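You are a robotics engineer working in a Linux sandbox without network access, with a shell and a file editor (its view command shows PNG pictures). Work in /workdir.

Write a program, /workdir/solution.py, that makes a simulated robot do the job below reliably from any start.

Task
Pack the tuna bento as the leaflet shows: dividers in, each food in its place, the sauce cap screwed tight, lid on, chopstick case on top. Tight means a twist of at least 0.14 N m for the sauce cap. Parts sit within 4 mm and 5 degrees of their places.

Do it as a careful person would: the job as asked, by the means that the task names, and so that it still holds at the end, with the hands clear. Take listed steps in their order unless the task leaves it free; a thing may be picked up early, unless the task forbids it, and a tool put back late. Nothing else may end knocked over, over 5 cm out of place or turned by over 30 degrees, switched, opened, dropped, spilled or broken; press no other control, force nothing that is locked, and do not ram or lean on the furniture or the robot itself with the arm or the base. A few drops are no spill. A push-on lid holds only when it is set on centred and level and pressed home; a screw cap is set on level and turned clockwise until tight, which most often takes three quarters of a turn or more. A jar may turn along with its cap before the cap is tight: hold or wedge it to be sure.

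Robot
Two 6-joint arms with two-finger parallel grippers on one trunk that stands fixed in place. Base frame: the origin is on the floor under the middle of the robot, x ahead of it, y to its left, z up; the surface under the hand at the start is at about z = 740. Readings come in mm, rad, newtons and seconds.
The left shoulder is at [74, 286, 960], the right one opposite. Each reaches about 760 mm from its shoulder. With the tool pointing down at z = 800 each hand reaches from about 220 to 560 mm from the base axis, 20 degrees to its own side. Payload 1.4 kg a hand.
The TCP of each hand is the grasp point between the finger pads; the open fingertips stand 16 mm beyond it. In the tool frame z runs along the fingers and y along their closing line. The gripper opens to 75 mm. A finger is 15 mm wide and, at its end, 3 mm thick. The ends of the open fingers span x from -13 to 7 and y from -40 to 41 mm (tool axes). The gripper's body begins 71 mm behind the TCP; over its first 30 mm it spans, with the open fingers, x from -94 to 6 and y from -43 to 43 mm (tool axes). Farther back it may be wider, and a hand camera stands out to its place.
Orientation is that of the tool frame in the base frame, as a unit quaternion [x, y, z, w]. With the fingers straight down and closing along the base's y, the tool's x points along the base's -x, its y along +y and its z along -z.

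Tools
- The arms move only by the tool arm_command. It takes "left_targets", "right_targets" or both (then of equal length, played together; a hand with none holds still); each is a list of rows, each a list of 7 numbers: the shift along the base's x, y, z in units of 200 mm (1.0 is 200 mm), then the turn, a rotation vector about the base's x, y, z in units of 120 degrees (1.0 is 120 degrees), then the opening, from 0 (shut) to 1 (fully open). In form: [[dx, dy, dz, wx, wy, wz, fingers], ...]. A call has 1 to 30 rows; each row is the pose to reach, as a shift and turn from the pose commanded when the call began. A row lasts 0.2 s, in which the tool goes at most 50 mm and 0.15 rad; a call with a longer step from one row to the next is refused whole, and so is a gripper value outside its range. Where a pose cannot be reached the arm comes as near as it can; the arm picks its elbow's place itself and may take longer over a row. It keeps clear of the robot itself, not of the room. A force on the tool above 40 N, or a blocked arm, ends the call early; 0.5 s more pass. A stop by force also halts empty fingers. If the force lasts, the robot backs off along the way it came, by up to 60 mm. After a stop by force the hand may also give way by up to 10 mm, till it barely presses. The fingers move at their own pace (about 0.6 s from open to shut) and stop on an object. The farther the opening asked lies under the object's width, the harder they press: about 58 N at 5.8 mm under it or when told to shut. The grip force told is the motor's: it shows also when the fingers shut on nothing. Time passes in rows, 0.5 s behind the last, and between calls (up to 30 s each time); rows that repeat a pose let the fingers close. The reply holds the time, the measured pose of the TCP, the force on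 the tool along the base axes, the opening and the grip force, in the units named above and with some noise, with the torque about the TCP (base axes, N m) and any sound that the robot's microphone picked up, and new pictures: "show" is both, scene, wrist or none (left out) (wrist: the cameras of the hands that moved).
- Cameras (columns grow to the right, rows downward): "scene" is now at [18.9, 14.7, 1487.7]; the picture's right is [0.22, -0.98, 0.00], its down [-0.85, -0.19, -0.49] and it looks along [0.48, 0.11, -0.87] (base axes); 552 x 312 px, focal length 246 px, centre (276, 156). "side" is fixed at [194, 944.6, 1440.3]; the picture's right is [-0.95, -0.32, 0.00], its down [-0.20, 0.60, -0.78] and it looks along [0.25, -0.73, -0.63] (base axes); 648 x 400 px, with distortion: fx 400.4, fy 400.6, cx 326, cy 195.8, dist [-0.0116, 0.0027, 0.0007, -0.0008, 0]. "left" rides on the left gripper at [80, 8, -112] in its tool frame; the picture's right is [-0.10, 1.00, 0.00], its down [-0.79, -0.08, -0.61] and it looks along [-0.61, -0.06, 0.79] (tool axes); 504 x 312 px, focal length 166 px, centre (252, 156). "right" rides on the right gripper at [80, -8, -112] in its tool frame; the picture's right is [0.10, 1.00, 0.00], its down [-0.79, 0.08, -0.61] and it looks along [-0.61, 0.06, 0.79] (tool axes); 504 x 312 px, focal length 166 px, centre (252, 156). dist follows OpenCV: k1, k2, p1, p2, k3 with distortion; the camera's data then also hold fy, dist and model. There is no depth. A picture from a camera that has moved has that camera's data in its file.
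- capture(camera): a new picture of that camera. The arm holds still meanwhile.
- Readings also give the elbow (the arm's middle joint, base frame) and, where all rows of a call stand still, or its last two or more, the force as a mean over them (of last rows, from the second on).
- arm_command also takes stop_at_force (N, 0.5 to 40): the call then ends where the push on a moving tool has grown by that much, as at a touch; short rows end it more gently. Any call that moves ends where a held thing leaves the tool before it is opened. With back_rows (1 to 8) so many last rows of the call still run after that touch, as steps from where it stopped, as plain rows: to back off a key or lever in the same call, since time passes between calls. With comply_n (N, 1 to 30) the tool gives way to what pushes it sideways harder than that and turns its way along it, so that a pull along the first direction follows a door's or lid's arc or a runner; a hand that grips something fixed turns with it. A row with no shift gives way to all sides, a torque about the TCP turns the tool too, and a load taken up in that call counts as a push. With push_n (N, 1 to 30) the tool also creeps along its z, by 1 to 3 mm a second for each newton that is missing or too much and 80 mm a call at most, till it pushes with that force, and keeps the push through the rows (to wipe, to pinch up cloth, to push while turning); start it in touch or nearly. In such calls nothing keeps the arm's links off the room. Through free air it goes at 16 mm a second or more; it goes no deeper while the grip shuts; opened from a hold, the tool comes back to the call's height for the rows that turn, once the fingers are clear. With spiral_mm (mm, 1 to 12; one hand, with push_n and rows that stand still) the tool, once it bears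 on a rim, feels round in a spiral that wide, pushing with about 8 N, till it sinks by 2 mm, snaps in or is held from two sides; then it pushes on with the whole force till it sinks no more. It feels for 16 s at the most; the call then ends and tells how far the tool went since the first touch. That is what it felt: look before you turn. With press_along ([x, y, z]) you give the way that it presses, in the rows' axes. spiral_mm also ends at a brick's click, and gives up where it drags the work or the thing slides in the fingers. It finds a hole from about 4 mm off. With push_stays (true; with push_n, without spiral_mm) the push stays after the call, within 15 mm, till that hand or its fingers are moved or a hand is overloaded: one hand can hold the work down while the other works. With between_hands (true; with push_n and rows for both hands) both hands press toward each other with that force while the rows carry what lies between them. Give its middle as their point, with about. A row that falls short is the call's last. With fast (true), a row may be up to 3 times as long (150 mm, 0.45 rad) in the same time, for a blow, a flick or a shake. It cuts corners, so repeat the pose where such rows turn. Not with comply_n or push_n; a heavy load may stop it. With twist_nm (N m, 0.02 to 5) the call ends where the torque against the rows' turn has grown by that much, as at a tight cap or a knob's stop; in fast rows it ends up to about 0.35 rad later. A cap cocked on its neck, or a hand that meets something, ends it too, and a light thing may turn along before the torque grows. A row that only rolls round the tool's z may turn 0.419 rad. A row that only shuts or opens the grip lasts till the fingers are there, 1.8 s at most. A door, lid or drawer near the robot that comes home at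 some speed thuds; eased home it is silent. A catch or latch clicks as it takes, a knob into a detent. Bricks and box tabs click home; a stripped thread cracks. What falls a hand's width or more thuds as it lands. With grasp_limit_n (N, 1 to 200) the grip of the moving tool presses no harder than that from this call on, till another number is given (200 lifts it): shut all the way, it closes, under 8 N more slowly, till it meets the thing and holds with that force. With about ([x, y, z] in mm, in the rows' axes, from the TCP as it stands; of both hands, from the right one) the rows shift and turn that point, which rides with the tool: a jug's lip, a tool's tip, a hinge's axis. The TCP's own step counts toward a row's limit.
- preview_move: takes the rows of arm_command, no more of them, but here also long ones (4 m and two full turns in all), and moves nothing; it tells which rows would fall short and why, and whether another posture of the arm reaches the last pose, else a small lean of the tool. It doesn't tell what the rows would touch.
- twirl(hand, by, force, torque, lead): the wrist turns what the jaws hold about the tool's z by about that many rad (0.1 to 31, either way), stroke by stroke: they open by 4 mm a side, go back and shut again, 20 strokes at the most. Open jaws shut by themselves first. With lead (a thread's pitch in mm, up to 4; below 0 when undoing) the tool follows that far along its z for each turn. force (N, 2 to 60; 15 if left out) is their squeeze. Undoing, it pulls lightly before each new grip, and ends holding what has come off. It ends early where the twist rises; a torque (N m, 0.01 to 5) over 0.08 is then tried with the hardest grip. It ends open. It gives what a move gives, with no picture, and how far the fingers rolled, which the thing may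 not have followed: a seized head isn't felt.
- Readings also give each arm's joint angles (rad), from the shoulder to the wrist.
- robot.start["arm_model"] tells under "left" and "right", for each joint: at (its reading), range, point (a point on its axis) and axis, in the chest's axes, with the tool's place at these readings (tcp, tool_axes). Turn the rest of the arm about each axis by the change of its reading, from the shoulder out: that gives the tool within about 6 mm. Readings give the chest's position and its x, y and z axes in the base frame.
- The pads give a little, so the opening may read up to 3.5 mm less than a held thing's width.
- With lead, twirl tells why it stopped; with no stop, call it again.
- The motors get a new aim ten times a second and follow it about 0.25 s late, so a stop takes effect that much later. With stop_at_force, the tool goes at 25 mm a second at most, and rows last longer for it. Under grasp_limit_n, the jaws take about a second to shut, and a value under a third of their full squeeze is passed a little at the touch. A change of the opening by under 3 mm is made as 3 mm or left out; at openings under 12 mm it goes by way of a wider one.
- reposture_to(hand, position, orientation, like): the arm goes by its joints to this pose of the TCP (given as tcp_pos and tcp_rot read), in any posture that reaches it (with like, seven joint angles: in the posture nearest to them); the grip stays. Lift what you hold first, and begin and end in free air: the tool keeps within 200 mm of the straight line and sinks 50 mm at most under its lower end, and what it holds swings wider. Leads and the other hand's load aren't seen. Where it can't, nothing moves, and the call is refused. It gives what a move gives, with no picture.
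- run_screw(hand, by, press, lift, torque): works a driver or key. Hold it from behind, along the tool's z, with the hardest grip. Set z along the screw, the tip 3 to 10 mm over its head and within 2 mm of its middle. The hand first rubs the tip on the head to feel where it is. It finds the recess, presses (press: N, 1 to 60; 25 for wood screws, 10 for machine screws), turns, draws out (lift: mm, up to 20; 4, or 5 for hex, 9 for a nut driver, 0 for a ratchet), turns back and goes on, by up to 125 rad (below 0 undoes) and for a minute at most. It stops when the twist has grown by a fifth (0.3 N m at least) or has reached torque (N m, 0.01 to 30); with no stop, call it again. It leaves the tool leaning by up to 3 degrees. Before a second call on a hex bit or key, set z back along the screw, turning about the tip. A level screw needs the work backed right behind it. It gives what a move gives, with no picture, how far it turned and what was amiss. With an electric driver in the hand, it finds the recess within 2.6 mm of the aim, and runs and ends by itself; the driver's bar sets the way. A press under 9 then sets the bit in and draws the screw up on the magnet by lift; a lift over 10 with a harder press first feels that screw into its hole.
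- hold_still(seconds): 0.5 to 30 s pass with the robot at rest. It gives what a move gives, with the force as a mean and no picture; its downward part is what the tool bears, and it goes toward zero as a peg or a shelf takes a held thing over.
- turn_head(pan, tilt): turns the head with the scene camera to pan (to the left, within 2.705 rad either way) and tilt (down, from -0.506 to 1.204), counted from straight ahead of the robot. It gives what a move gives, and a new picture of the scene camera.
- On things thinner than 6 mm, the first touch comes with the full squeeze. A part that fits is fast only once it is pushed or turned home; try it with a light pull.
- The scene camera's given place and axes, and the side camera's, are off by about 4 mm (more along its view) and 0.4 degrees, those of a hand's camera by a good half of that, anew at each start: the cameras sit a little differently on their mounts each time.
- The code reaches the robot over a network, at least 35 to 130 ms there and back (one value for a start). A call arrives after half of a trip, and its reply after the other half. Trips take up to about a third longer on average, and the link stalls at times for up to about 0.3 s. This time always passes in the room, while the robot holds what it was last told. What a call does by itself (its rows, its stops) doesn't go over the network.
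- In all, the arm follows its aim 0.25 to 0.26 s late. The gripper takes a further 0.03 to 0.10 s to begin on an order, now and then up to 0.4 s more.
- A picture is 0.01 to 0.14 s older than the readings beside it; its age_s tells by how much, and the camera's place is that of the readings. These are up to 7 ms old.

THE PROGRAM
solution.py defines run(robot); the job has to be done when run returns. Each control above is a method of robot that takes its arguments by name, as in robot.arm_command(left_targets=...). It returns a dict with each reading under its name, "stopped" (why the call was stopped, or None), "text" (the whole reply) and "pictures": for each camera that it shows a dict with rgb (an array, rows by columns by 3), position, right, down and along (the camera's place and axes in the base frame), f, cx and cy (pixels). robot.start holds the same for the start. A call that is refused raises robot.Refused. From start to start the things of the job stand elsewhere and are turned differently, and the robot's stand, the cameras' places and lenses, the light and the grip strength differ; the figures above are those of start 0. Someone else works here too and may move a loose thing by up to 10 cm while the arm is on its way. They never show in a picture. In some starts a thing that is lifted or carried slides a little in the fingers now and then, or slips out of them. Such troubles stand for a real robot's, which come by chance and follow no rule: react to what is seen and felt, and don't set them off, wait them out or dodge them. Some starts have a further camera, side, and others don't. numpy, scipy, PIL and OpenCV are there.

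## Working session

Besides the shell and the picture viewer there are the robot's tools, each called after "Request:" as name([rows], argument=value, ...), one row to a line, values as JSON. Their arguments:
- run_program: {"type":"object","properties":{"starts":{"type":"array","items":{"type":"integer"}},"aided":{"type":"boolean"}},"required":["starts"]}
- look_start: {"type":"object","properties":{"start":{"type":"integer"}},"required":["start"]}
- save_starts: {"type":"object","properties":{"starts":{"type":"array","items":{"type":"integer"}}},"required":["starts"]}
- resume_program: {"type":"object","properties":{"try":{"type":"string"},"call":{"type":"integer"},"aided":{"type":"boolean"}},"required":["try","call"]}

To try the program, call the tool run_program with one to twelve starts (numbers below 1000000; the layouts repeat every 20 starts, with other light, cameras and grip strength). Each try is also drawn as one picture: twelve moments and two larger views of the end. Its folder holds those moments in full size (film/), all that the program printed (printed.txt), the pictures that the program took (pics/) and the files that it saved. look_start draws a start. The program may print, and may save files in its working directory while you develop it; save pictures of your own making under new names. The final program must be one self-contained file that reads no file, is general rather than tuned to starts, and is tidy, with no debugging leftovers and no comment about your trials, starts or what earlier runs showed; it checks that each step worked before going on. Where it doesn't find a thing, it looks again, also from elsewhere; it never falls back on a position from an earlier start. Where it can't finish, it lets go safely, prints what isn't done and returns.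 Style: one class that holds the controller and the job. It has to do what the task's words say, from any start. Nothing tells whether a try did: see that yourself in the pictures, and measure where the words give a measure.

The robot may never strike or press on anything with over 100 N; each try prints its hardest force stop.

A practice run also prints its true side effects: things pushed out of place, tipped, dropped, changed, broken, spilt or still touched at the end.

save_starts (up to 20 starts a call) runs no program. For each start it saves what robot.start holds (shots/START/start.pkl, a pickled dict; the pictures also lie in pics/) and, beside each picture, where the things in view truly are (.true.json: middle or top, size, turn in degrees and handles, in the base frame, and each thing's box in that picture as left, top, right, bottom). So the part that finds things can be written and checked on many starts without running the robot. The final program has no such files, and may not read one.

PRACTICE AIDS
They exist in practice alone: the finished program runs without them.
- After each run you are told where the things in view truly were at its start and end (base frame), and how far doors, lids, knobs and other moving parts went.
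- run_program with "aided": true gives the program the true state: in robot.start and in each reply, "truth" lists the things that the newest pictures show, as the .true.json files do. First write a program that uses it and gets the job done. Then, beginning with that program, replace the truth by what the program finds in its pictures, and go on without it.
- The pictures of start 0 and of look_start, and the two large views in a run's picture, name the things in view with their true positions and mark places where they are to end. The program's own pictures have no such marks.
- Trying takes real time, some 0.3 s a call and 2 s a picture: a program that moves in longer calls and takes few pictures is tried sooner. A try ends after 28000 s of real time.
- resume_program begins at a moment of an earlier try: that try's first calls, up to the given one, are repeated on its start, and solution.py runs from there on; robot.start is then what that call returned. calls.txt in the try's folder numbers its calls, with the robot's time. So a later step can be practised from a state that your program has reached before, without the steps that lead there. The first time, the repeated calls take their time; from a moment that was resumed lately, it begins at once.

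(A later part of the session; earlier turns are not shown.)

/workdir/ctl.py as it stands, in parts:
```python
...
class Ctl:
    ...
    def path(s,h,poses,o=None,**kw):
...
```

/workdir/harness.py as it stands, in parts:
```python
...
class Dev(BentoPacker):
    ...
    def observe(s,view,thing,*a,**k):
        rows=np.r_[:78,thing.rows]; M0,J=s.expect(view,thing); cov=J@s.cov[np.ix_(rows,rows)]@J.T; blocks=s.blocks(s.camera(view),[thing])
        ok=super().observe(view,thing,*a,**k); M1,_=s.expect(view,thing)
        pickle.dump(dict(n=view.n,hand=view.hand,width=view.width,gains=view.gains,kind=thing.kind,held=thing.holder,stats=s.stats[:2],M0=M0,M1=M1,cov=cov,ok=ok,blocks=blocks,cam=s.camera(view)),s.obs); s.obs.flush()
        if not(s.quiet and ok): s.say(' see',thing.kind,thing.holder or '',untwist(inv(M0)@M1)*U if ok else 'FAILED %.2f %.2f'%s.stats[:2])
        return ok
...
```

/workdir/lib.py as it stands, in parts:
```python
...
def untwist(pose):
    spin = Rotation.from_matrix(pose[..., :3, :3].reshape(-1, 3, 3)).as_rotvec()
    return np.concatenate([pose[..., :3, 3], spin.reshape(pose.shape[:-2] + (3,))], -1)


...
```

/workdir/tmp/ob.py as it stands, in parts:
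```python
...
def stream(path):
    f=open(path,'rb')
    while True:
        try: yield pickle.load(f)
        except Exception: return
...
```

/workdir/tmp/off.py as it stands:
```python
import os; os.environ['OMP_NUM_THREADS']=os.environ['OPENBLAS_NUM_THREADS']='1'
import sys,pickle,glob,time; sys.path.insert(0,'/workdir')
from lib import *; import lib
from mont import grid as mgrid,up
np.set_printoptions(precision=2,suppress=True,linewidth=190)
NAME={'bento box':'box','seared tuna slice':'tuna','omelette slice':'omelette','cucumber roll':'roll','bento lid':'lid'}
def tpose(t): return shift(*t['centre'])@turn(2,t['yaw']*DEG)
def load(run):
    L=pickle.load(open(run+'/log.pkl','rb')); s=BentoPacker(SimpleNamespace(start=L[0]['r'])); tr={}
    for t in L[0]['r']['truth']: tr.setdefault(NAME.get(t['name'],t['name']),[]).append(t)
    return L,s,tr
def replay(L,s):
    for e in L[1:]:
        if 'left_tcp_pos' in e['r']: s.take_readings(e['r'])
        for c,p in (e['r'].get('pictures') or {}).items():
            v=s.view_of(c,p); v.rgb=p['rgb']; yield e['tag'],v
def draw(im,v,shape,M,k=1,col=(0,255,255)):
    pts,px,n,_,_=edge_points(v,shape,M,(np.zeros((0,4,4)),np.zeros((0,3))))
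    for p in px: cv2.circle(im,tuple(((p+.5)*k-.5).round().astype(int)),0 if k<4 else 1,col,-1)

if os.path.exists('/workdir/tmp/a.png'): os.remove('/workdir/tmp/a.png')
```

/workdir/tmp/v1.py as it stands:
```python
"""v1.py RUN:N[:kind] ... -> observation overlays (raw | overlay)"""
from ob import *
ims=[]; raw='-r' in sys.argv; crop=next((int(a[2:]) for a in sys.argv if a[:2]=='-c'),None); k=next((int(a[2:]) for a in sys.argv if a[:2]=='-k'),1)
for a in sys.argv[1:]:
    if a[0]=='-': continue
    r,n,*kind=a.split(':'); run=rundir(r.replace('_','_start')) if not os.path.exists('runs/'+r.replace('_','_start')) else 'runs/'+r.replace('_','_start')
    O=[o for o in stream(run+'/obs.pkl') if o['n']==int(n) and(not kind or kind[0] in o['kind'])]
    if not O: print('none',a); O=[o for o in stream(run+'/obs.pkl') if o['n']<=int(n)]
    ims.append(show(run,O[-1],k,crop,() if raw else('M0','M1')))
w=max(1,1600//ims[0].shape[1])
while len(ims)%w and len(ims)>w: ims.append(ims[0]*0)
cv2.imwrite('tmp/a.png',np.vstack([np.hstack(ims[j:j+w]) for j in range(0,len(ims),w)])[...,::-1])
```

Request:
run_program(starts=[4,7,12,1,0,5], aided=true)

```text
start 4: the program ran to its end; ended at 546 s after 318 calls; force stops 0; side effects: none; picture: runs/027_start4/film.png
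truly, at the start (base frame, mm): bento box middle [470.0, 20.0, 777.0], turned -90.0 degrees; long divider middle [343.0, 20.0, 767.0], turned -90.0 degrees; bento lid middle [344.0, 408.0, 761.0], turned 9.0 degrees; short divider middle [305.0, 20.0, 767.0], turned -90.0 degrees; short divider middle [267.0, 20.0, 767.0], turned -90.0 degrees; rice ball middle [601.0, -179.0, 754.0], turned 128.0 degrees; omelette slice middle [410.0, -382.0, 761.0], turned -42.0 degrees; cucumber roll middle [224.0, -105.0, 757.0], turned -155.0 degrees; rice ball middle [589.0, -266.0, 760.0], turned 82.0 degrees; omelette slice middle [541.0, -374.0, 761.0], turned 114.0 degrees; cucumber roll middle [271.0, -264.0, 762.0], turned 25.0 degrees; seared tuna slice middle [292.0, -363.0, 758.0], turned 40.0 degrees; seared tuna slice middle [430.0, -265.0, 758.0], turned -90.0 degrees; seared tuna slice middle [514.0, -289.0, 758.0], turned 47.0 degrees; bean cup middle [258.0, -167.0, 763.0], turned 153.0 degrees; ginger cup middle [340.0, -152.0, 763.0], turned 27.0 degrees
truly, at the end (base frame, mm): bento box middle [453.0, 279.0, 777.0], turned -90.0 degrees; long divider middle [453.0, 278.0, 777.0], turned -90.0 degrees; bento lid middle [314.0, 652.0, 751.0], turned 0.0 degrees; short divider middle [453.0, 319.0, 777.0], turned -2.0 degrees; short divider middle [452.0, 238.0, 777.0], turned 0.0 degrees; rice ball middle [658.0, -220.0, 754.0], turned 127.0 degrees; omelette slice middle [410.0, -382.0, 761.0], turned -42.0 degrees; cucumber roll middle [224.0, -105.0, 757.0], turned -156.0 degrees; rice ball middle [589.0, -266.0, 760.0], turned 82.0 degrees; omelette slice middle [541.0, -374.0, 761.0], turned 114.0 degrees; cucumber roll middle [271.0, -264.0,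 762.0], turned 25.0 degrees; seared tuna slice middle [493.0, 304.0, 768.0], turned 88.0 degrees; seared tuna slice middle [430.0, -265.0, 758.0], turned -90.0 degrees; seared tuna slice middle [514.0, -289.0, 758.0], turned 47.0 degrees; bean cup middle [258.0, -167.0, 763.0], turned 153.0 degrees; ginger cup middle [340.0, -152.0, 763.0], turned 27.0 degrees
[318] t=545 done fan KeyError: 'too many setbacks' real 462 cpu 39

start 7: the program ran to its end; ended at 634 s after 409 calls; force stops 0; side effects: none; picture: runs/027_start7/film.png
truly, at the start (base frame, mm): bento box middle [541.0, 205.0, 777.0], turned 71.0 degrees; long divider middle [386.0, 221.0, 767.0], turned -89.0 degrees; bento lid middle [442.0, 655.0, 761.0], turned -97.0 degrees; short divider middle [348.0, 221.0, 767.0], turned -89.0 degrees; short divider middle [310.0, 220.0, 767.0], turned -89.0 degrees; rice ball middle [538.0, -6.0, 764.0], turned 19.0 degrees; omelette slice middle [490.0, -179.0, 761.0], turned -167.0 degrees; cucumber roll middle [328.0, -101.0, 762.0], turned 112.0 degrees; rice ball middle [644.0, 12.0, 755.0], turned -162.0 degrees; omelette slice middle [440.0, -184.0, 761.0], turned 24.0 degrees; cucumber roll middle [294.0, -26.0, 762.0], turned 102.0 degrees; seared tuna slice middle [401.0, -62.0, 758.0], turned -88.0 degrees; seared tuna slice middle [469.0, -58.0, 758.0], turned -69.0 degrees; seared tuna slice middle [478.0, -122.0, 758.0], turned -89.0 degrees; bean cup middle [596.0, -231.0, 758.0], turned -122.0 degrees; ginger cup middle [373.0, -214.0, 763.0], turned 157.0 degrees
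truly, at the end (base frame, mm): bento box middle [496.0, 273.0, 777.0], turned 91.0 degrees; long divider middle [496.0, 272.0, 777.0], turned -89.0 degrees; bento lid middle [442.0, 655.0, 761.0], turned -97.0 degrees; short divider middle [495.0, 313.0, 777.0], turned 1.0 degrees; short divider middle [497.0, 232.0, 777.0], turned 12.0 degrees; rice ball middle [538.0, -6.0, 764.0], turned 19.0 degrees; omelette slice middle [491.0, -179.0, 761.0], turned -167.0 degrees; cucumber roll middle [328.0, -101.0, 762.0], turned 112.0 degrees; rice ball middle [644.0, 12.0, 755.0], turned -162.0 degrees; omelette slice middle [441.0, -184.0, 761.0], turned 24.0 degrees; cucumber roll middle [294.0, -26.0, 762.0], turned 102.0 degrees; seared tuna slice middle [452.0, 243.0, 768.0], turned -89.0 degrees; seared tuna slice middle [469.0, -58.0, 758.0], turned -69.0 degrees; seared tuna slice middle [478.0, -122.0, 758.0], turned -89.0 degrees; bean cup middle [596.0, -231.0, 758.0], turned -122.0 degrees; ginger cup middle [373.0, -214.0, 763.0], turned 157.0 degrees
[409] t=634 done fan KeyError: 'too many setbacks' real 578 cpu 54

start 12: the program ran to its end; ended at 688 s after 439 calls; force stops 1, the hardest at 74 N; side effects: bento pot is still touched; picture: runs/027_start12/film.png
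truly, at the start (base frame, mm): bento box middle [570.0, 120.0, 777.0], turned -90.0 degrees; long divider middle [443.0, 120.0, 767.0], turned -90.0 degrees; bento lid middle [555.0, 468.0, 761.0], turned 12.0 degrees; short divider middle [405.0, 120.0, 767.0], turned -90.0 degrees; short divider middle [367.0, 120.0, 767.0], turned -90.0 degrees; rice ball middle [685.0, -145.0, 760.0], turned -133.0 degrees; omelette slice middle [597.0, -209.0, 761.0], turned 122.0 degrees; cucumber roll middle [325.0, 71.0, 757.0], turned 162.0 degrees; rice ball middle [686.0, -312.0, 754.0], turned -4.0 degrees; omelette slice middle [653.0, -246.0, 761.0], turned -180.0 degrees; cucumber roll middle [450.0, -139.0, 762.0], turned -90.0 degrees; seared tuna slice middle [356.0, -44.0, 758.0], turned -120.0 degrees; seared tuna slice middle [500.0, -194.0, 758.0], turned 51.0 degrees; seared tuna slice middle [507.0, -300.0, 758.0], turned 5.0 degrees; bean cup middle [452.0, -302.0, 763.0], turned -126.0 degrees; ginger cup middle [520.0, -86.0, 763.0], turned -64.0 degrees
truly, at the end (base frame, mm): bento box middle [469.0, 403.0, 777.0], turned -79.0 degrees; long divider middle [444.0, 120.0, 767.0], turned -90.0 degrees; bento lid middle [379.0, 708.0, 751.0], turned 90.0 degrees; short divider middle [406.0, 120.0, 767.0], turned -90.0 degrees; short divider middle [368.0, 120.0, 767.0], turned -90.0 degrees; rice ball middle [686.0, -145.0, 760.0], turned -134.0 degrees; omelette slice middle [625.0, -154.0, 761.0], turned 124.0 degrees; cucumber roll middle [325.0, 71.0, 757.0], turned 164.0 degrees; rice ball middle [686.0, -312.0, 754.0], turned -4.0 degrees; omelette slice middle [653.0, -246.0, 761.0], turned -180.0 degrees; cucumber roll middle [450.0,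 -139.0, 762.0], turned -90.0 degrees; seared tuna slice middle [356.0, -44.0, 758.0], turned -120.0 degrees; seared tuna slice middle [500.0, -194.0, 758.0], turned 51.0 degrees; seared tuna slice middle [507.0, -300.0, 758.0], turned 5.0 degrees; bean cup middle [452.0, -302.0, 763.0], turned -126.0 degrees; ginger cup middle [520.0, -86.0, 763.0], turned -64.0 degrees
[439] t=688 done fan KeyError: 'too many setbacks' real 651 cpu 42

start 1: the program ran to its end; ended at 717 s after 508 calls; force stops 0; side effects: none; picture: runs/027_start1/film.png
truly, at the start (base frame, mm): bento box middle [482.0, 255.0, 777.0], turned 80.0 degrees; long divider middle [343.0, 170.0, 767.0], turned -90.0 degrees; bento lid middle [364.0, 567.0, 761.0], turned -178.0 degrees; short divider middle [305.0, 170.0, 767.0], turned -90.0 degrees; short divider middle [267.0, 170.0, 767.0], turned -90.0 degrees; rice ball middle [608.0, -26.0, 754.0], turned 62.0 degrees; omelette slice middle [510.0, -155.0, 761.0], turned -90.0 degrees; cucumber roll middle [329.0, -116.0, 762.0], turned -41.0 degrees; rice ball middle [589.0, -168.0, 754.0], turned 172.0 degrees; omelette slice middle [396.0, -182.0, 761.0], turned -70.0 degrees; cucumber roll middle [460.0, -284.0, 757.0], turned 36.0 degrees; seared tuna slice middle [306.0, -287.0, 753.0], turned 54.0 degrees; seared tuna slice middle [430.0, -115.0, 758.0], turned -90.0 degrees; seared tuna slice middle [456.0, -175.0, 758.0], turned -3.0 degrees; bean cup middle [322.0, -199.0, 763.0], turned -81.0 degrees; ginger cup middle [280.0, -23.0, 763.0], turned -59.0 degrees
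truly, at the end (base frame, mm): bento box middle [462.0, 301.0, 777.0], turned 90.0 degrees; long divider middle [343.0, 170.0, 767.0], turned -90.0 degrees; bento lid middle [364.0, 567.0, 761.0], turned -178.0 degrees; short divider middle [305.0, 170.0, 767.0], turned -90.0 degrees; short divider middle [267.0, 170.0, 767.0], turned -90.0 degrees; rice ball middle [608.0, -26.0, 754.0], turned 62.0 degrees; omelette slice middle [510.0, -155.0, 761.0], turned -90.0 degrees; cucumber roll middle [329.0, -116.0, 762.0], turned -41.0 degrees; rice ball middle [589.0, -168.0, 754.0], turned 172.0 degrees; omelette slice middle [396.0, -182.0, 761.0], turned -70.0 degrees; cucumber roll middle [460.0, -285.0, 757.0], turned 37.0 degrees; seared tuna slice middle [306.0, -287.0, 753.0], turned 55.0 degrees; seared tuna slice middle [430.0, -115.0, 758.0], turned -90.0 degrees; seared tuna slice middle [456.0, -175.0, 758.0], turned -3.0 degrees; bean cup middle [322.0, -199.0, 763.0], turned -81.0 degrees; ginger cup middle [280.0, -23.0, 763.0], turned -59.0 degrees
[508] t=717 done fan KeyError: 'too many setbacks' real 671 cpu 38

start 0: the program ran to its end; ended at 626 s after 324 calls; force stops 0; side effects: none; picture: runs/027_start0/film.png
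truly, at the start (base frame, mm): bento box middle [547.0, 22.0, 775.0], turned -180.0 degrees; long divider middle [393.0, 70.0, 767.0], turned -90.0 degrees; bento lid middle [427.0, 489.0, 761.0], turned -2.0 degrees; short divider middle [355.0, 70.0, 767.0], turned -90.0 degrees; short divider middle [317.0, 70.0, 767.0], turned -90.0 degrees; rice ball middle [645.0, -111.0, 754.0], turned 19.0 degrees; omelette slice middle [560.0, -255.0, 761.0], turned -90.0 degrees; cucumber roll middle [280.0, -327.0, 758.0], turned -169.0 degrees; rice ball middle [650.0, -187.0, 755.0], turned 32.0 degrees; omelette slice middle [502.0, -339.0, 761.0], turned 98.0 degrees; cucumber roll middle [364.0, -145.0, 762.0], turned 75.0 degrees; seared tuna slice middle [410.0, -252.0, 758.0], turned -47.0 degrees; seared tuna slice middle [480.0, -215.0, 758.0], turned -90.0 degrees; seared tuna slice middle [560.0, -315.0, 758.0], turned -20.0 degrees; bean cup middle [575.0, -388.0, 757.0], turned -12.0 degrees; ginger cup middle [327.0, -72.0, 763.0], turned -1.0 degrees
truly, at the end (base frame, mm): bento box middle [500.0, 299.0, 777.0], turned -91.0 degrees; long divider middle [393.0, 70.0, 767.0], turned -90.0 degrees; bento lid middle [334.0, 640.0, 751.0], turned 90.0 degrees; short divider middle [355.0, 70.0, 767.0], turned -90.0 degrees; short divider middle [317.0, 70.0, 767.0], turned -90.0 degrees; rice ball middle [645.0, -111.0, 754.0], turned 19.0 degrees; omelette slice middle [560.0, -255.0, 761.0], turned -90.0 degrees; cucumber roll middle [451.0, 359.0, 775.0], turned 161.0 degrees; rice ball middle [650.0, -187.0, 755.0], turned 32.0 degrees; omelette slice middle [502.0, -339.0, 761.0], turned 98.0 degrees; cucumber roll middle [463.0, 401.0, 772.0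], turned 161.0 degrees; seared tuna slice middle [410.0, -252.0, 758.0], turned -47.0 degrees; seared tuna slice middle [480.0, -215.0, 758.0], turned -90.0 degrees; seared tuna slice middle [560.0, -315.0, 758.0], turned -20.0 degrees; bean cup middle [575.0, -388.0, 757.0], turned -12.0 degrees; ginger cup middle [327.0, -72.0, 763.0], turned -1.0 degrees
[324] t=626 done fan KeyError: 'too many sweeps' real 460 cpu 46

start 5: the program ran to its end; ended at 468 s after 240 calls; force stops 0; side effects: bento board is still touched; picture: runs/027_start5/film.png
truly, at the start (base frame, mm): bento box middle [636.0, 55.0, 775.0], turned -81.0 degrees; long divider middle [443.0, 70.0, 767.0], turned -90.0 degrees; bento lid middle [483.0, 439.0, 761.0], turned 9.0 degrees; short divider middle [405.0, 70.0, 767.0], turned -90.0 degrees; short divider middle [367.0, 70.0, 767.0], turned -90.0 degrees; rice ball middle [610.0, -161.0, 764.0], turned 117.0 degrees; omelette slice middle [637.0, -243.0, 761.0], turned -17.0 degrees; cucumber roll middle [367.0, -297.0, 762.0], turned 114.0 degrees; rice ball middle [687.0, -306.0, 760.0], turned 68.0 degrees; omelette slice middle [610.0, -315.0, 761.0], turned -90.0 degrees; cucumber roll middle [645.0, -381.0, 758.0], turned 115.0 degrees; seared tuna slice middle [373.0, -55.0, 758.0], turned -73.0 degrees; seared tuna slice middle [530.0, -215.0, 758.0], turned -90.0 degrees; seared tuna slice middle [531.0, -306.0, 758.0], turned -148.0 degrees; bean cup middle [487.0, -108.0, 763.0], turned -155.0 degrees; ginger cup middle [437.0, -385.0, 758.0], turned 140.0 degrees
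truly, at the end (base frame, mm): bento box middle [478.0, 341.0, 777.0], turned 92.0 degrees; long divider middle [443.0, 70.0, 767.0], turned -90.0 degrees; bento lid middle [382.0, 642.0, 751.0], turned 90.0 degrees; short divider middle [405.0, 70.0, 767.0], turned -90.0 degrees; short divider middle [367.0, 70.0, 767.0], turned -90.0 degrees; rice ball middle [610.0, -161.0, 764.0], turned 117.0 degrees; omelette slice middle [637.0, -243.0, 761.0], turned -17.0 degrees; cucumber roll middle [499.0, 177.0, 762.0], turned 31.0 degrees; rice ball middle [688.0, -306.0, 760.0], turned 68.0 degrees; omelette slice middle [610.0, -315.0, 761.0], turned -90.0 degrees; cucumber roll middle [645.0, -381.0, 758.0], turned 115.0 degrees; seared tuna slice middle [373.0, -55.0, 758.0], turned -73.0 degrees; seared tuna slice middle [530.0, -215.0, 758.0], turned -90.0 degrees; seared tuna slice middle [572.0, -338.0, 758.0], turned -147.0 degrees; bean cup middle [487.0, -108.0, 763.0], turned -155.0 degrees; ginger cup middle [437.0, -386.0, 758.0], turned 139.0 degrees
[240] t=468 done fan KeyError: 'too many setbacks' real 373 cpu 40
```

```bash
cd /workdir; cat > lg.sh <<'E'
#!/bin/bash
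# lg.sh RUN_START PHASE [lines] : log from that phase on
r=runs/${1/_/_start}; echo "--- $1"; sed -n "/===== $2/,\$p" $r/log.txt | grep -v '^  \|^Trace\|^$\|^During\|state saved' | sed 's/ t=[0-9.]*//; s/  */ /g' | cut -c1-230 | head -${3:-60}
E
chmod +x lg.sh; ./lg.sh 027_4 dividers; ./lg.sh 027_7 dividers 70
```

```text
--- 027_4
[142] ===== dividers
[142] PICK long divider left [347.1 16.3 766.5] tilt 0 tool tilt 0 askew 0 open 25/5 cost 0.0/0.0 -> [460.9 273.8 776.7] yaw 89 tilt 0
[153] grasp miss [-0.1 -0. -1.5 0.5 -0.2 -0.1] width 4.3 force 50.3
[174] height 22.1 [ 0.9 0.4 22. 0.1 -0. 0.1] [ 1. -0.1 1.9]
[176] height 6.4 [ 1. 0.2 6.4 -0.1 0. 0.1] [0.9 0.4 2. ]
[178] height -0.2 [ 1. 0. -0.2 -0.3 -0. 0.1] [0.2 0.3 7.2]
[180] height 0.4 [ 1. 0.2 0.3 -0.2 -0. 0.1] [-0.2 0.3 -2.3]
[182] SITS long divider [ 0. -0. -0.] yaw 0.0 tilt 0.0 true [0. 0. 0.] yaw 0 tilt 0
[182] PICK short divider left [271.2 17.2 766.8] tilt 0 tool tilt 0 askew 0 open 25/5 cost 0.0/0.0 -> [459.2 233.6 776.3] yaw 179 tilt 0
[189] grasp miss [-1.5 1.3 -1. 0. -0. 0.4] width 4.3 force 49.7
[206] height 22.9 [ 0.8 -0.2 22.7 -0.1 -0.1 0. ] [ 0.3 -0.9 2. ]
[208] height 6.9 [ 0.9 -0.3 6.7 -0.1 -0.1 -0. ] [ 0.4 -0.9 2.1]
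[210] height 0.8 [ 1.5 -0.3 0.2 -0.2 -0.4 -0. ] [ 0.3 -0.9 7.3]
[212] height 1.2 [ 1.5 -0.4 0.6 -0.2 -0.4 -0. ] [ 3.8 -1.2 -2. ]
[214] SITS short divider [-0. 0. 0.] yaw 0.0 tilt 0.0 true [ 1. -0. 0.] yaw -1 tilt 0
[214] PICK short divider left [309. 17. 766.8] tilt 0 tool tilt 0 askew 0 open 25/5 cost 0.0/0.0 -> [460.2 314.6 776.3] yaw 179 tilt 0
[221] grasp miss [-1.1 0.9 -0.8 -0.2 -0. -0. ] width 4.3 force 50.4
[235] height 23.2 [ 0.3 0. 22.9 -0. 0.2 -0.1] [ 0.8 -0.3 2.2]
[237] height 6.9 [ 1. -0.3 6.8 -0.1 0. -0.1] [0.9 0.3 1.9]
[239] height -0.1 [ 0.8 -0.7 -0.2 -0. 0.1 -0. ] [0.5 0.1 7.5]
[241] height 0.3 [ 0.8 -0.6 0.1 -0. 0.1 -0. ] [ 0.5 0.2 -1.9]
[243] SITS short divider [-0. 0. 0.] yaw 0.0 tilt 0.0 true [0. 1. 0.] yaw -1 tilt 0
[243] ===== fan
[245] ===== tuna
[245] PICK tuna right [ 294.1 -365.9 758.2] tilt 0 tool tilt 0 askew 0 open 42/22 cost 0.1/0.1 -> [349.8 19.2 758. ] yaw 90 tilt 0
[253] grasp miss [-0.9 1.3 -0.5 -0.2 -0. -0.1] width 20.5 force 4.7
[262] PICK tuna left [347.9 19. 756.4] tilt 0 tool tilt 8 askew 0 open 64/44 cost 0.5/0.9 -> [503.6 298.3 767.7] yaw 89 tilt 0
[274] grasp miss [ 0.6 0.6 1.1 -0.2 0.6 0.1] width 40.9 force 5.9
[294] OFF tuna [-3.4 -2.5 -3.3] yaw -0.0 tilt 0.5 true [-3. -3. 0.] yaw 0 tilt 0
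[294] PICK tuna left [501.3 301.8 764.4] tilt 0 tool tilt 0 askew 0 open 42/22 cost 0.6/1.3 -> [503.8 298.4 767.8] yaw 89 tilt 0
[308] grasp miss [-1. -0.4 0.7 0.3 -1. 0.1] width 41.6 force 0.0
placing a tuna: the fingers did not close on the tuna as they should
[308] setback 1
[309] look for tuna [502.3 302.1 764. ] 30
[313] see tuna box FAILED 0.15 0.34
[313] OFF tuna [-0.8 4.7 -5.3] yaw -1.6 tilt 3.3 true [-1. -3. 0.] yaw -2 tilt 0
[313] PICK tuna left [508.3 299.3 762.4] tilt 3 tool tilt 3 askew 0 open 42/22 cost 1.4/2.1 -> [503.7 298.6 767.8] yaw 89 tilt 0
placing a tuna: the tuna has to be taken another way
[315] setback 2
[316] OFF tuna [-2.2 2.1 -8.5] yaw -1.0 tilt 3.3 true [-1. -3. 0.] yaw -2 tilt 0
[316] PICK tuna left [506.2 300.9 759.3] tilt 3 tool tilt 1 askew 1 open 42/22 cost 2.2/2.4 -> [349.8 19.2 758.8] yaw 150 tilt 2
placing a tuna: the tuna has to be taken another way
[318] setback 3
RuntimeError: the tuna has to be taken another way
KeyError: 'too many setbacks'
--- 027_7
[107] ===== dividers
[107] PICK long divider left [378.3 217.5 767. ] tilt 0 tool tilt 0 askew 0 open 25/5 cost 0.0/0.0 -> [492.7 268.4 776.8] yaw 91 tilt 0
[128] grasp miss [-0.6 1.2 -0.4 0.9 -0.3 -0.1] width 4.2 force 56.4
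[129] arm_command {'stopped': 'stopped in row 5 (left hand): the held thing left the tool; the commanded pose is now the measured one'}
placing a long divider: the long divider slipped out of the fingers
[129] setback 1
[131] look for long divider [374. 219.4 767. ] 140
[137] PICK long divider left [380. 218.9 766.8] tilt 0 tool tilt 0 askew 0 open 19/5 cost 0.2/0.2 -> [492.5 266.8 776.6] yaw 91 tilt 0
[145] grasp miss [-1. -0.9 0. 0. -0.2 -0.1] width 4.4 force 55.8
[175] height 22.5 [ 0.2 -0.6 22.4 0.2 -0.1 -0.1] [0.4 0.3 2.1]
[177] height 6.3 [ 0.4 -0.5 6.1 0.2 -0.1 -0.1] [1.1 0.3 2.1]
[179] height -1.9 [ 0.5 -0.6 -2.1 0.1 -0.1 -0.1] [-1.1 0.9 4.8]
[181] height -1.5 [ 0.6 -0.5 -1.7 0.2 -0.1 -0.2] [ 3.8 0.1 -2.4]
[183] SITS long divider [0. 0. 0.] yaw 0.0 tilt 0.0 true [-1. 0. 0.] yaw 0 tilt 0
[183] PICK short divider left [303.5 217.1 767.2] tilt 0 tool tilt 0 askew 0 open 25/5 cost 0.0/0.0 -> [492.4 226.6 776.5] yaw -179 tilt 0
[190] grasp miss [-0.2 -1.4 -1.2 -0.1 0. 0.1] width 4.3 force 56.2
[211] height 22.1 [-0.5 0.6 21.6 -0. -0.3 0.3] [0.4 0. 2. ]
[213] height 5.8 [-0.1 0.3 5.3 0.1 -0.3 0.3] [-0.1 -0.3 2. ]
[215] height -2.7 [-0.4 0.4 -2.9 0.1 -0.2 0.3] [ 1.7 -0.6 5.9]
[217] height -2.2 [-0.3 0.2 -2.5 0.1 -0.2 0.4] [ 1.1 -0.5 -2.9]
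[219] SITS short divider [-0. 0. 0.] yaw 0.0 tilt 0.0 true [-0. -0. 0.] yaw 0 tilt 0
[219] PICK short divider left [342.4 217.4 766.7] tilt 0 tool tilt 0 askew 0 open 25/5 cost 0.0/0.0 -> [491.8 307.2 776.7] yaw -179 tilt 0
[226] grasp miss [-1.2 0.4 -0.3 -0.1 -0.2 -0.1] width 4.3 force 56.2
[242] height 22.6 [-0.9 -0. 22.5 -0.2 -0.1 -0.1] [ 0.3 -0.1 1.8]
[244] height 6.1 [-0.6 -0.1 5.9 -0.1 -0.1 -0.2] [ 0.2 -0. 2. ]
[246] height -2.2 [ 0.9 -0.3 -2.6 -0. -0.3 -0.1] [-0.1 -0.1 5.8]
[248] height -1.5 [ 0.6 0.1 -1.9 -0.2 -0.3 -0.1] [-1.7 0.2 -2.3]
[250] SITS short divider [ 0. -0. 0.] yaw 0.0 tilt 0.0 true [0. 0. 0.] yaw 0 tilt 0
[250] ===== fan
[252] ===== tuna
[252] PICK tuna left [393.6 -67.2 758. ] tilt 0 tool tilt 8 askew 0 open 42/22 cost 0.5/1.1 -> [449.2 242. 768. ] yaw 91 tilt 0
[263] grasp miss [ 0.9 0.7 1.3 0.2 -0.6 -0.1] width 21.4 force 2.4
[279] see tuna left FAILED 0.16 0.51
[285] see tuna left FAILED -0.34 0.34
[285] see tuna left FAILED 0.13 0.46
[289] see tuna box FAILED 0.52 0.89
[289] OFF tuna [ 0.9 1.2 -7.3] yaw 0.2 tilt 11.9 true [0. 5. 0.] yaw 0 tilt 0
[289] PICK tuna left [447.6 243.1 760.9] tilt 12 tool tilt 3 askew 2 open 52/44 cost 2.4/3.0 -> [349.7 -9. 758.7] yaw 60 tilt 2
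[291] see tuna box FAILED 0.11 0.52
placing a tuna: the tuna has to be taken another way
[291] setback 1
[292] OFF tuna [ 2.2 6.6 -1.8] yaw -2.1 tilt 12.4 true [0. 5. 0.] yaw 0 tilt 0
[292] PICK tuna left [442.4 244.4 766.4] tilt 12 tool tilt 7 askew 9 open 52/44 cost 2.5/3.0 -> [349.7 -9. 758.2] yaw 60 tilt 1
[312] grasp miss [-0.9 0.8 -1.4 0.3 -0. -0.2] width 43.8 force 3.8
[321] PICK tuna left [295.4 324.4 757.4] tilt 2 tool tilt 10 askew 0 open 64/44 cost 0.5/0.9 -> [449. 242.3 768.3] yaw 91 tilt 0
[331] grasp miss [-0.4 -0.6 0.5 0.4 -0.2 -0.1] width 43.1 force 2.7
[349] see tuna box FAILED 0.67 0.88
[349] OFF tuna [ 3.1 1.6 -6.8] yaw -0.3 tilt 7.6 true [1. 0. 0.] yaw 1 tilt 0
[349] PICK tuna left [447.5 245.6 761.5] tilt 7 tool tilt 7 askew 1 open 52/44 cost 2.1/2.6 -> [349.7 -9. 758.4] yaw 0 tilt 1
[370] grasp miss [ 1.4 1.3 -1.4 0.1 0.2 0.1] width 40.8 force 3.8
[379] PICK tuna left [298.2 324.1 754.8] tilt 3 tool tilt 3 askew 0 open 64/44 cost 0.5/1.2 -> [448.9 242.6 768.5] yaw 91 tilt 0
[386] grasp miss [ 1.4 0.1 -1.8 0.3 -0.1 -0.1] width 43.2 force 2.5
[388] see tuna left FAILED -0.02 0.68
[406] OFF tuna [-3.3 3.1 -3.3] yaw 0.4 tilt 0.8 true [-5. 2. 0.] yaw 0 tilt 0
[406] PICK tuna left [445.9 239.3 765.2] tilt 1 tool tilt 1 askew 0 open 42/22 cost 0.6/1.2 -> [449. 242.6 768.4] yaw 91 tilt 0
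[408] see tuna box FAILED 0.22 0.81
placing a tuna: the tuna has to be taken another way
[408] setback 2
[409] OFF tuna [ -4.8 -2.8 -10.5] yaw 0.3 tilt 4.4 true [-5. 2. 0.] yaw 0 tilt 0
placing a tuna: no hand can take the tuna
[409] setback 3
RuntimeError: no hand can take the tuna
KeyError: 'too many setbacks'
```

```bash
cd /workdir; cat > tmp/o1.py <<'E'
"""o1.py RUN_START kind FROM TO -> list observations"""
from ob import *
np.set_printoptions(precision=1)
U=np.array([1,1,1,57.3,57.3,57.3])
for o in stream('runs/'+sys.argv[1].replace('_','_start')+'/obs.pkl'):
    if sys.argv[2] in o['kind'] and int(sys.argv[3])<=o['n']<=int(sys.argv[4]): print(o['n'],o['kind'][:5],o['held'] or '-','%.2f %.2f'%o['stats'],'' if o['ok'] else 'FAIL',str(untwist(inv(o['M0'])@o['M1'])*U).replace('  ',' '),'sd',str(np.sqrt(np.diag(o['cov']))*U).replace('  ',' '))
E
python tmp/o1.py 027_4 tuna 245 313; python tmp/v1.py -k3 -c55 027_4:262:tuna 027_4:273:tuna 027_4:276:tuna 027_4:278:tuna 027_4:291:tuna 027_4:294:tuna 027_4:307:tuna 027_4:313:tuna 027_7:265:tuna 027_7:279:tuna 027_7:285:tuna 027_7:289:tuna
```

```text
248 tuna - 0.71 0.74  [-0. -1.9 -1.1 0.  0.1 1.9] sd [ 5.1 5.2 1.5 0.7 0.6 11.5]
250 tuna - 0.70 0.68  [-0.2 0.2 0.1 -0.1 -0. -0.1] sd [1.1 1.5 1.1 0.6 0.6 1.3]
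252 tuna - 0.50 0.55  [ 0.  0.2 0.1 -0.1 -0.1 -0. ] sd [0.7 1.2 0.9 0.5 0.6 0.6]
255 tuna right 0.27 0.57  [ 1.4 -1.2 -2.2 0.2 -0.3 0. ] sd [0.7 1.6 1.6 3.4 1.4 0.7]
257 tuna right 0.31 0.55  [ 0.2 -1.2 -1.5 -1.3 0.3 -0.2] sd [0.3 1.1 1.3 2.4 1. 0.5]
262 tuna - 0.77 0.87  [-0.2 2. -3.3 0.2 0.2 0. ] sd [ 4.4 4.4 1.7 1.6 1.6 10.4]
266 tuna - 0.82 0.84  [-0.5 4. -1.7 0.6 -0.4 -0. ] sd [1.9 2. 1.5 1. 0.9 1.3]
268 tuna - 0.75 0.71  [ 0.2 1.2 0.  0.3 -0.1 0. ] sd [1.1 0.9 1.2 0.9 0.7 0.7]
270 tuna - 0.68 0.69  [-0.1 0.7 0.1 0.2 0.1 -0.1] sd [0.9 0.8 1. 0.8 0.6 0.5]
273 tuna - 0.78 0.66  [ 0.1 0.1 -0.1 0.1 0.  0. ] sd [0.7 0.6 0.9 0.7 0.6 0.5]
276 tuna left 0.61 0.77  [-2.1 0.2 -3.1 -0.7 1.3 -0.1] sd [1.7 0.6 1.5 1.4 3.4 0.7]
278 tuna left 0.70 0.74  [-0.8 0.1 -1.4 -0.5 0.8 0.1] sd [1.1 0.3 1.1 0.9 2.3 0.5]
280 tuna left 0.72 0.70  [-0.2 0.1 -0.4 -0.2 -0.  0.1] sd [0.4 0.2 0.8 0.8 0.9 0.4]
283 tuna left 0.69 0.70  [-0.  0. -0.1 -0. -0.1 0. ] sd [0.3 0.1 0.6 0.7 0.7 0.4]
285 tuna left 0.71 0.70  [-0.3 0.1 -0.4 0.1 -0. -0. ] sd [0.3 0.1 0.6 0.7 0.6 0.4]
290 tuna left 0.70 0.74  [-0.2 0. -0.3 0.1 0.1 -0.1] sd [0.3 0.1 0.5 0.7 0.6 0.4]
294 tuna box 0.75 0.80  [ 4.2 0.4 -4.3 0.1 0.5 -0.4] sd [1.5 1.5 1.4 1.6 1.6 3.9]
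296 tuna box 0.65 0.97  [ 0.6 -0.6 0.3 1.6 -1.6 -0.6] sd [0.5 0.5 1.1 1.5 1.6 1. ]
298 tuna box 0.74 0.99  [-0.1 -0.5 -0.1 -0.3 -0.3 0.1] sd [0.4 0.5 0.8 0.8 1.2 0.5]
300 tuna box 0.78 1.00  [ 0.1 -0.4 -0.1 -0.2 -0.  0. ] sd [0.3 0.4 0.7 0.6 1. 0.4]
302 tuna box 0.71 0.93  [-0.1 -0.4 0.1 -0.2 0.1 0. ] sd [0.3 0.4 0.6 0.5 0.8 0.4]
306 tuna box 0.80 1.00  [-0.1 -0.3 0. -0.2 0.1 0. ] sd [0.3 0.4 0.6 0.4 0.7 0.3]
311 tuna box 0.67 0.90  [ -6.2 -4.7 -26.1  1.3  3.3  0.1] sd [ 4.8 4.8 8. 17.2 17.2 11.5]
313 tuna box 0.15 0.34 FAIL [ 0. -0. 0. -0. -0. 0.] sd [1. 1. 1.8 2.4 2.7 1.3]
none 027_4:291:tuna
none 027_4:307:tuna
```

View /workdir/tmp/a.png

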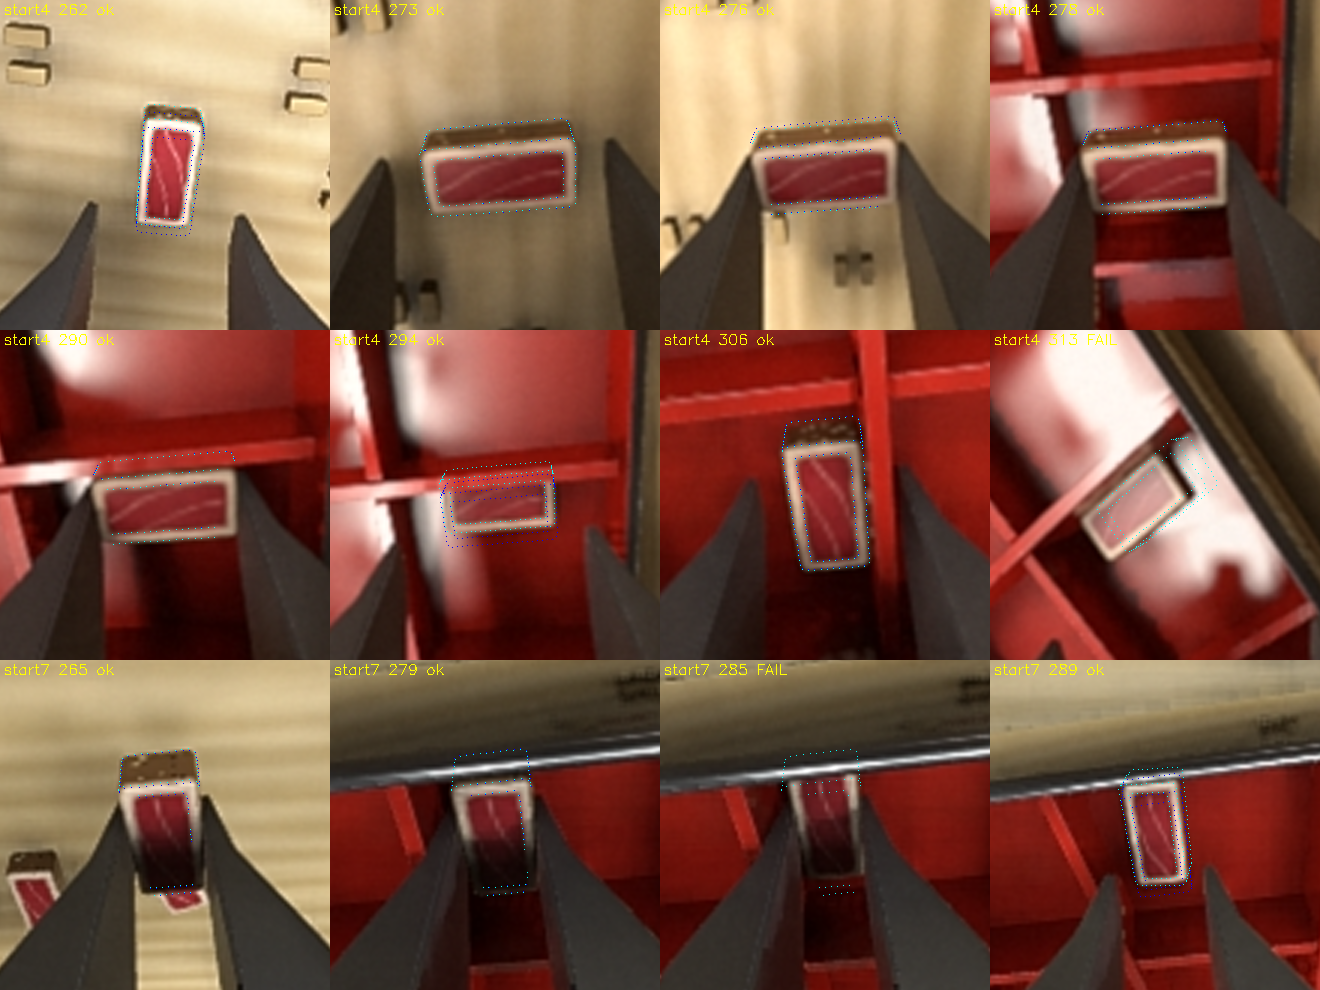

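```bash
cd /workdir; ./lg.sh 027_12 pot 40; ./lg.sh 027_1 pot 30; ./lg.sh 027_0 rolls 30; ./lg.sh 027_5 rolls 30
```

```text
--- 027_12
[160] ===== pot
[160] PICK pot left [ 385.6 -136.4 764.4] tilt 0 tool tilt 16 askew 0 open 56/36 cost 1.2/1.2 -> [438.7 316.8 775.1] yaw -31 tilt 0
[162] see pot FAILED 0.44 0.23
[164] see pot FAILED 0.54 0.25
[164] see pot FAILED 0.56 0.24
[166] see pot FAILED 0.49 0.18
[166] see pot FAILED 0.53 0.13
[167] grasp miss [-1.5 -0.4 -2.3 -0.2 -0.3 0.2] width 34.4 force 9.7
[169] see pot left FAILED 0.40 0.11
[169] see pot left FAILED 0.46 0.11
[171] see pot left FAILED 0.49 0.11
[171] see pot left FAILED 0.53 0.13
[173] see pot left FAILED 0.33 0.08
[173] see pot left FAILED 0.45 0.10
[177] see pot left FAILED 0.31 0.11
[177] see pot left FAILED 0.40 0.10
[179] see pot left FAILED 0.07 0.01
[179] see pot left FAILED 0.16 0.07
[184] see pot left FAILED 0.27 0.27
[184] see pot left FAILED 0.29 0.27
[188] see pot box FAILED 0.28 0.23
[188] OFF pot [-2.9 0.2 -1.8] yaw 0.0 tilt 12.7 
[188] PICK pot left [437.7 317.6 773. ] tilt 13 tool tilt 5 askew 0 open 56/36 cost 0.9/0.9 -> [438.3 314.7 774.8] yaw -61 tilt 0
[202] grasp miss [-0.1 1. -1.1 1.3 -0.5 -0.1] width 33.0 force 10.1
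[204] see pot left FAILED 0.69 0.37
[247] see pot left FAILED 0.70 0.17
[251] OFF pot [6.4 1.4 0.7] yaw 0.0 tilt 2.4 
[251] PICK pot left [440.7 309. 775. ] tilt 2 tool tilt 2 askew 0 open 56/36 cost 0.3/0.5 -> [437.8 314.9 774.3] yaw -31 tilt 0
[257] see pot box FAILED 0.58 0.20
[257] see pot box FAILED 0.58 0.20
[261] see pot box FAILED 0.63 0.25
[261] see pot box FAILED 0.66 0.27
[262] grasp miss [ 1. -0.4 -1.1 0.2 0.2 -0.2] width 35.1 force 10.6
[264] see pot left FAILED 0.68 0.21
[264] see pot left FAILED 0.73 0.18
[268] see pot left FAILED 0.68 0.29
[285] see pot left FAILED 0.47 0.08
[310] OFF pot [ 7.8 -4.4 0.8] yaw 0.0 tilt 4.6 
[310] PICK pot left [435.2 306.5 774.8] tilt 4 tool tilt 4 askew 0 open 50/36 cost 0.7/0.8 -> [437.6 315.1 774. ] yaw -31 tilt 0
[312] see pot box FAILED 0.48 0.42
--- 027_1
[106] ===== pot
[106] PICK pot right [ 377.4 -279.3 757.8] tilt 18 tool tilt 18 askew 0 open 56/36 cost 0.7/0.8 -> [343.1 12.4 764.5] yaw 110 tilt 0
[109] see pot FAILED 0.46 0.35
[109] see pot FAILED 0.49 0.22
placing a pot: the pot is not where it was
[109] setback 1
[110] look for pot [ 377.4 -279.3 757.8] 30
[114] see pot FAILED 0.61 0.41
[114] PICK pot left [ 382.4 -279.4 762.3] tilt 9 tool tilt 45 askew 0 open 56/36 cost 1.8/1.8 -> [488.8 389.5 774.3] yaw 122 tilt 0
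[118] see pot FAILED 0.34 0.24
[120] see pot FAILED 0.25 0.23
[120] see pot FAILED 0.24 0.29
[132] see pot FAILED 0.11 0.38
[139] see pot FAILED 0.00 0.00
[139] see pot FAILED 0.01 0.00
[146] see pot FAILED -0.02 0.04
[146] see pot FAILED -0.03 0.04
[147] grasp miss [ 0. 0.8 -1.1 0. -3.5 -0.1] width 34.8 force 10.4
[149] see pot left FAILED 0.10 0.01
[149] see pot left FAILED 0.13 0.01
[152] see pot left FAILED 0.12 0.05
[152] see pot left FAILED 0.15 0.12
[154] see pot left FAILED 0.14 0.02
[154] see pot left FAILED 0.14 0.07
[156] see pot left FAILED 0.15 0.04
[156] see pot left FAILED 0.16 0.09
[158] see pot left FAILED 0.19 0.05
[158] see pot left FAILED 0.16 0.06
[165] see pot left FAILED 0.17 0.07
[165] see pot left FAILED 0.16 0.06
--- 027_0
[135] ===== rolls
[135] PICK roll left [ 358.1 -150. 761.8] tilt 0 tool tilt 25 askew 0 open 52/32 cost 1.1/1.1 -> [463.4 392.3 772.4] yaw 88 tilt 0
[148] grasp miss [-1.3 -1.6 1.5 0.2 -0.7 0.3] width 29.0 force 3.2
[174] SITS roll [-0.2 1.9 -0.2] yaw 0.0 tilt 1.4 true [-1. 3. 0.] yaw 0 tilt 0
[174] PICK roll right [ 273.7 -332.1 756.1] tilt 31 tool tilt 12 askew 0 open 52/32 cost 1.3/3.2 -> [440.7 29.5 762. ] yaw -45 tilt 0
[182] grasp miss [-0.2 -0.1 -1.1 0.2 -0.4 -0.3] width 27.2 force 5.5
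[191] PICK roll left [ 307.3 -152. 762.3] tilt 0 tool tilt 0 askew 0 open 52/32 cost 0.1/0.3 -> [463.5 357.4 772.1] yaw 43 tilt 0
[197] see roll FAILED 0.18 0.68
[197] see roll FAILED 0.19 0.68
[200] see roll FAILED 0.07 0.74
[200] see roll FAILED 0.13 0.72
[202] see roll FAILED 0.20 0.58
[203] grasp miss [ 0.8 0.8 -1.9 -1.1 -0.6 0.1] width 29.3 force 2.1
[205] see roll left FAILED -0.25 0.40
[205] see roll left FAILED -0.17 0.41
[208] see roll left FAILED -0.10 0.40
[208] see roll left FAILED 0.13 0.56
[210] see roll left FAILED -0.10 0.37
[210] see roll left FAILED 0.02 0.57
[212] see roll left FAILED -0.25 0.67
[212] see roll left FAILED -0.06 0.73
[216] OFF roll [-1.9 -1.9 -1.6] yaw -0.0 tilt 1.6 true [-2. -1. 0.] yaw -0 tilt 0
[216] PICK roll left [461.4 359.2 770.5] tilt 2 tool tilt 6 askew 0 open 52/32 cost 0.6/0.6 -> [463.3 357.3 772.1] yaw 58 tilt 0
[226] grasp miss [-0.6 -0.1 -1.1 0.4 0.7 -0.2] width 27.8 force 3.0
[228] see roll left FAILED 0.19 0.57
[228] see roll left FAILED 0.29 0.79
[230] see roll left FAILED 0.33 0.73
[248] see roll box FAILED -0.91 0.07
[248] see roll box FAILED 0.61 1.00
placing a roll: the roll is not where it was
--- 027_5
[156] ===== rolls
[156] PICK roll left [ 364.8 -296. 762.1] tilt 0 tool tilt 45 askew 0 open 52/32 cost 1.8/1.8 -> [521.2 242.8 771.8] yaw -14 tilt 0
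[160] see roll FAILED 0.20 0.55
[171] grasp miss [-0.7 -0.9 -1.3 0.1 0.2 -0.2] width 28.8 force 2.8
placing a roll: the roll slipped out of the fingers
[175] setback 1
[176] look for roll [520.5 245.5 762. ] 30
[177] arm_command {'heard': 'thud'}
[180] see roll box FAILED 0.11 0.86
[180] OFF roll [-10.9 -2.8 -10.9] yaw -0.0 tilt 22.2 true [-3. -0. 0.] yaw -0 tilt 0
[180] PICK roll left [524.4 231.8 760.9] tilt 22 tool tilt 7 askew 1 open 52/32 cost 2.6/4.9 -> [ 396.9 -107.4 762.3] yaw -150 tilt 1
[183] see roll box FAILED -0.10 0.81
[183] see roll box FAILED 0.12 0.82
[185] see roll box FAILED -0.56 0.54
[185] see roll box FAILED -0.22 0.79
[200] grasp miss [ 0.8 0.9 -0.1 0.2 -0.1 -0.1] width 27.4 force 3.1
[202] see roll left FAILED -0.03 0.39
[202] see roll left FAILED 0.17 0.51
[205] see roll left FAILED -0.37 0.47
[205] see roll left FAILED -0.32 0.48
[212] PICK roll left [498.5 172.5 761.1] tilt 0 tool tilt 0 askew 0 open 52/32 cost 0.5/0.5 -> [522.4 242.1 772.1] yaw 136 tilt 0
[223] grasp miss [-1.2 1.2 -1.2 -0.7 -0.4 -0.4] width 52.0 force 0.0
placing a roll: the fingers did not close on the roll as they should
[223] setback 2
[224] look for roll [498.2 171. 759.2] 30
[228] PICK roll left [498.9 177. 760.6] tilt 0 tool tilt 0 askew 0 open 52/32 cost 0.5/0.5 -> [522.7 242.2 772.3] yaw -164 tilt 0
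[240] grasp miss [-1.4 0.6 -1.5 0. -0. 0.2] width 52.4 force 0.1
placing a roll: the fingers did not close on the roll as they should
[240] setback 3
RuntimeError: the fingers did not close on the roll as they should
```

```bash
cd /workdir; python - <<'E'
import sys; sys.path.insert(0,'tmp')
from ob import *
for run,a,b,h in (('027_start5',170,177,'left'),('027_start0',148,172,'left'),('027_start0',182,189,'right'),('027_start4',274,292,'left')):
    print(run,[(n,r['t'],r[h+'_width'],r[h+'_grip_force']) for n,name,kw,r in stream(f'runs/{run}/calls.pkl') if a<=n<=b and 'left_tcp_pos' in r])
E
python tmp/v1.py -k3 -c55 027_12:162:pot 027_12:166:pot 027_12:169:pot 027_12:179:pot 027_12:188:pot 027_1:139:pot 027_0:197:roll 027_0:205:roll 027_0:212:roll 027_0:248:roll 027_5:180:roll 027_5:222:roll
```

```text
027_start5 [(171, 350.4, 28.8, 2.8), (172, 352.6, 28.8, 3.0), (174, 359.5, 24.6, 7.3), (175, 361.4, 24.6, 7.4), (176, 363.4, 24.6, 7.7), (177, 366.4, 75.0, 0.1)]
027_start0 [(148, 319.0, 29.0, 3.2), (149, 321.1, 28.8, 2.7), (151, 327.8, 28.8, 3.2), (152, 329.4, 28.8, 3.3), (154, 331.1, 28.8, 3.1), (156, 332.3, 28.8, 3.0), (157, 333.5, 28.8, 2.5), (158, 334.6, 28.8, 3.2), (160, 335.9, 28.8, 2.7), (162, 337.9, 28.8, 2.7), (164, 339.2, 28.8, 2.8), (165, 340.4, 28.8, 2.9), (166, 341.5, 28.8, 2.7), (167, 342.7, 28.8, 3.3), (168, 343.9, 28.8, 3.0), (169, 345.0, 28.8, 2.7), (171, 346.5, 28.8, 2.2), (172, 347.8, 48.8, 0.0)]
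027_start0 [(182, 367.6, 27.2, 5.5), (183, 369.6, 27.2, 5.8), (185, 373.5, 27.2, 6.4), (187, 375.6, 27.2, 6.0), (188, 377.0, 27.2, 5.8), (189, 378.3, 34.2, 0.0)]
027_start4 [(274, 475.1, 40.9, 5.9), (275, 477.1, 40.9, 5.7), (277, 482.9, 40.9, 5.9), (279, 484.7, 40.9, 5.8), (281, 486.1, 40.9, 5.8), (282, 487.3, 40.9, 6.3), (284, 489.5, 40.9, 6.0), (286, 490.9, 40.9, 5.9), (287, 492.1, 40.9, 6.0), (288, 493.3, 40.9, 5.4), (289, 494.6, 40.9, 6.3), (291, 496.1, 40.9, 5.5), (292, 497.5, 54.7, 0.1)]
none 027_5:222:roll
```

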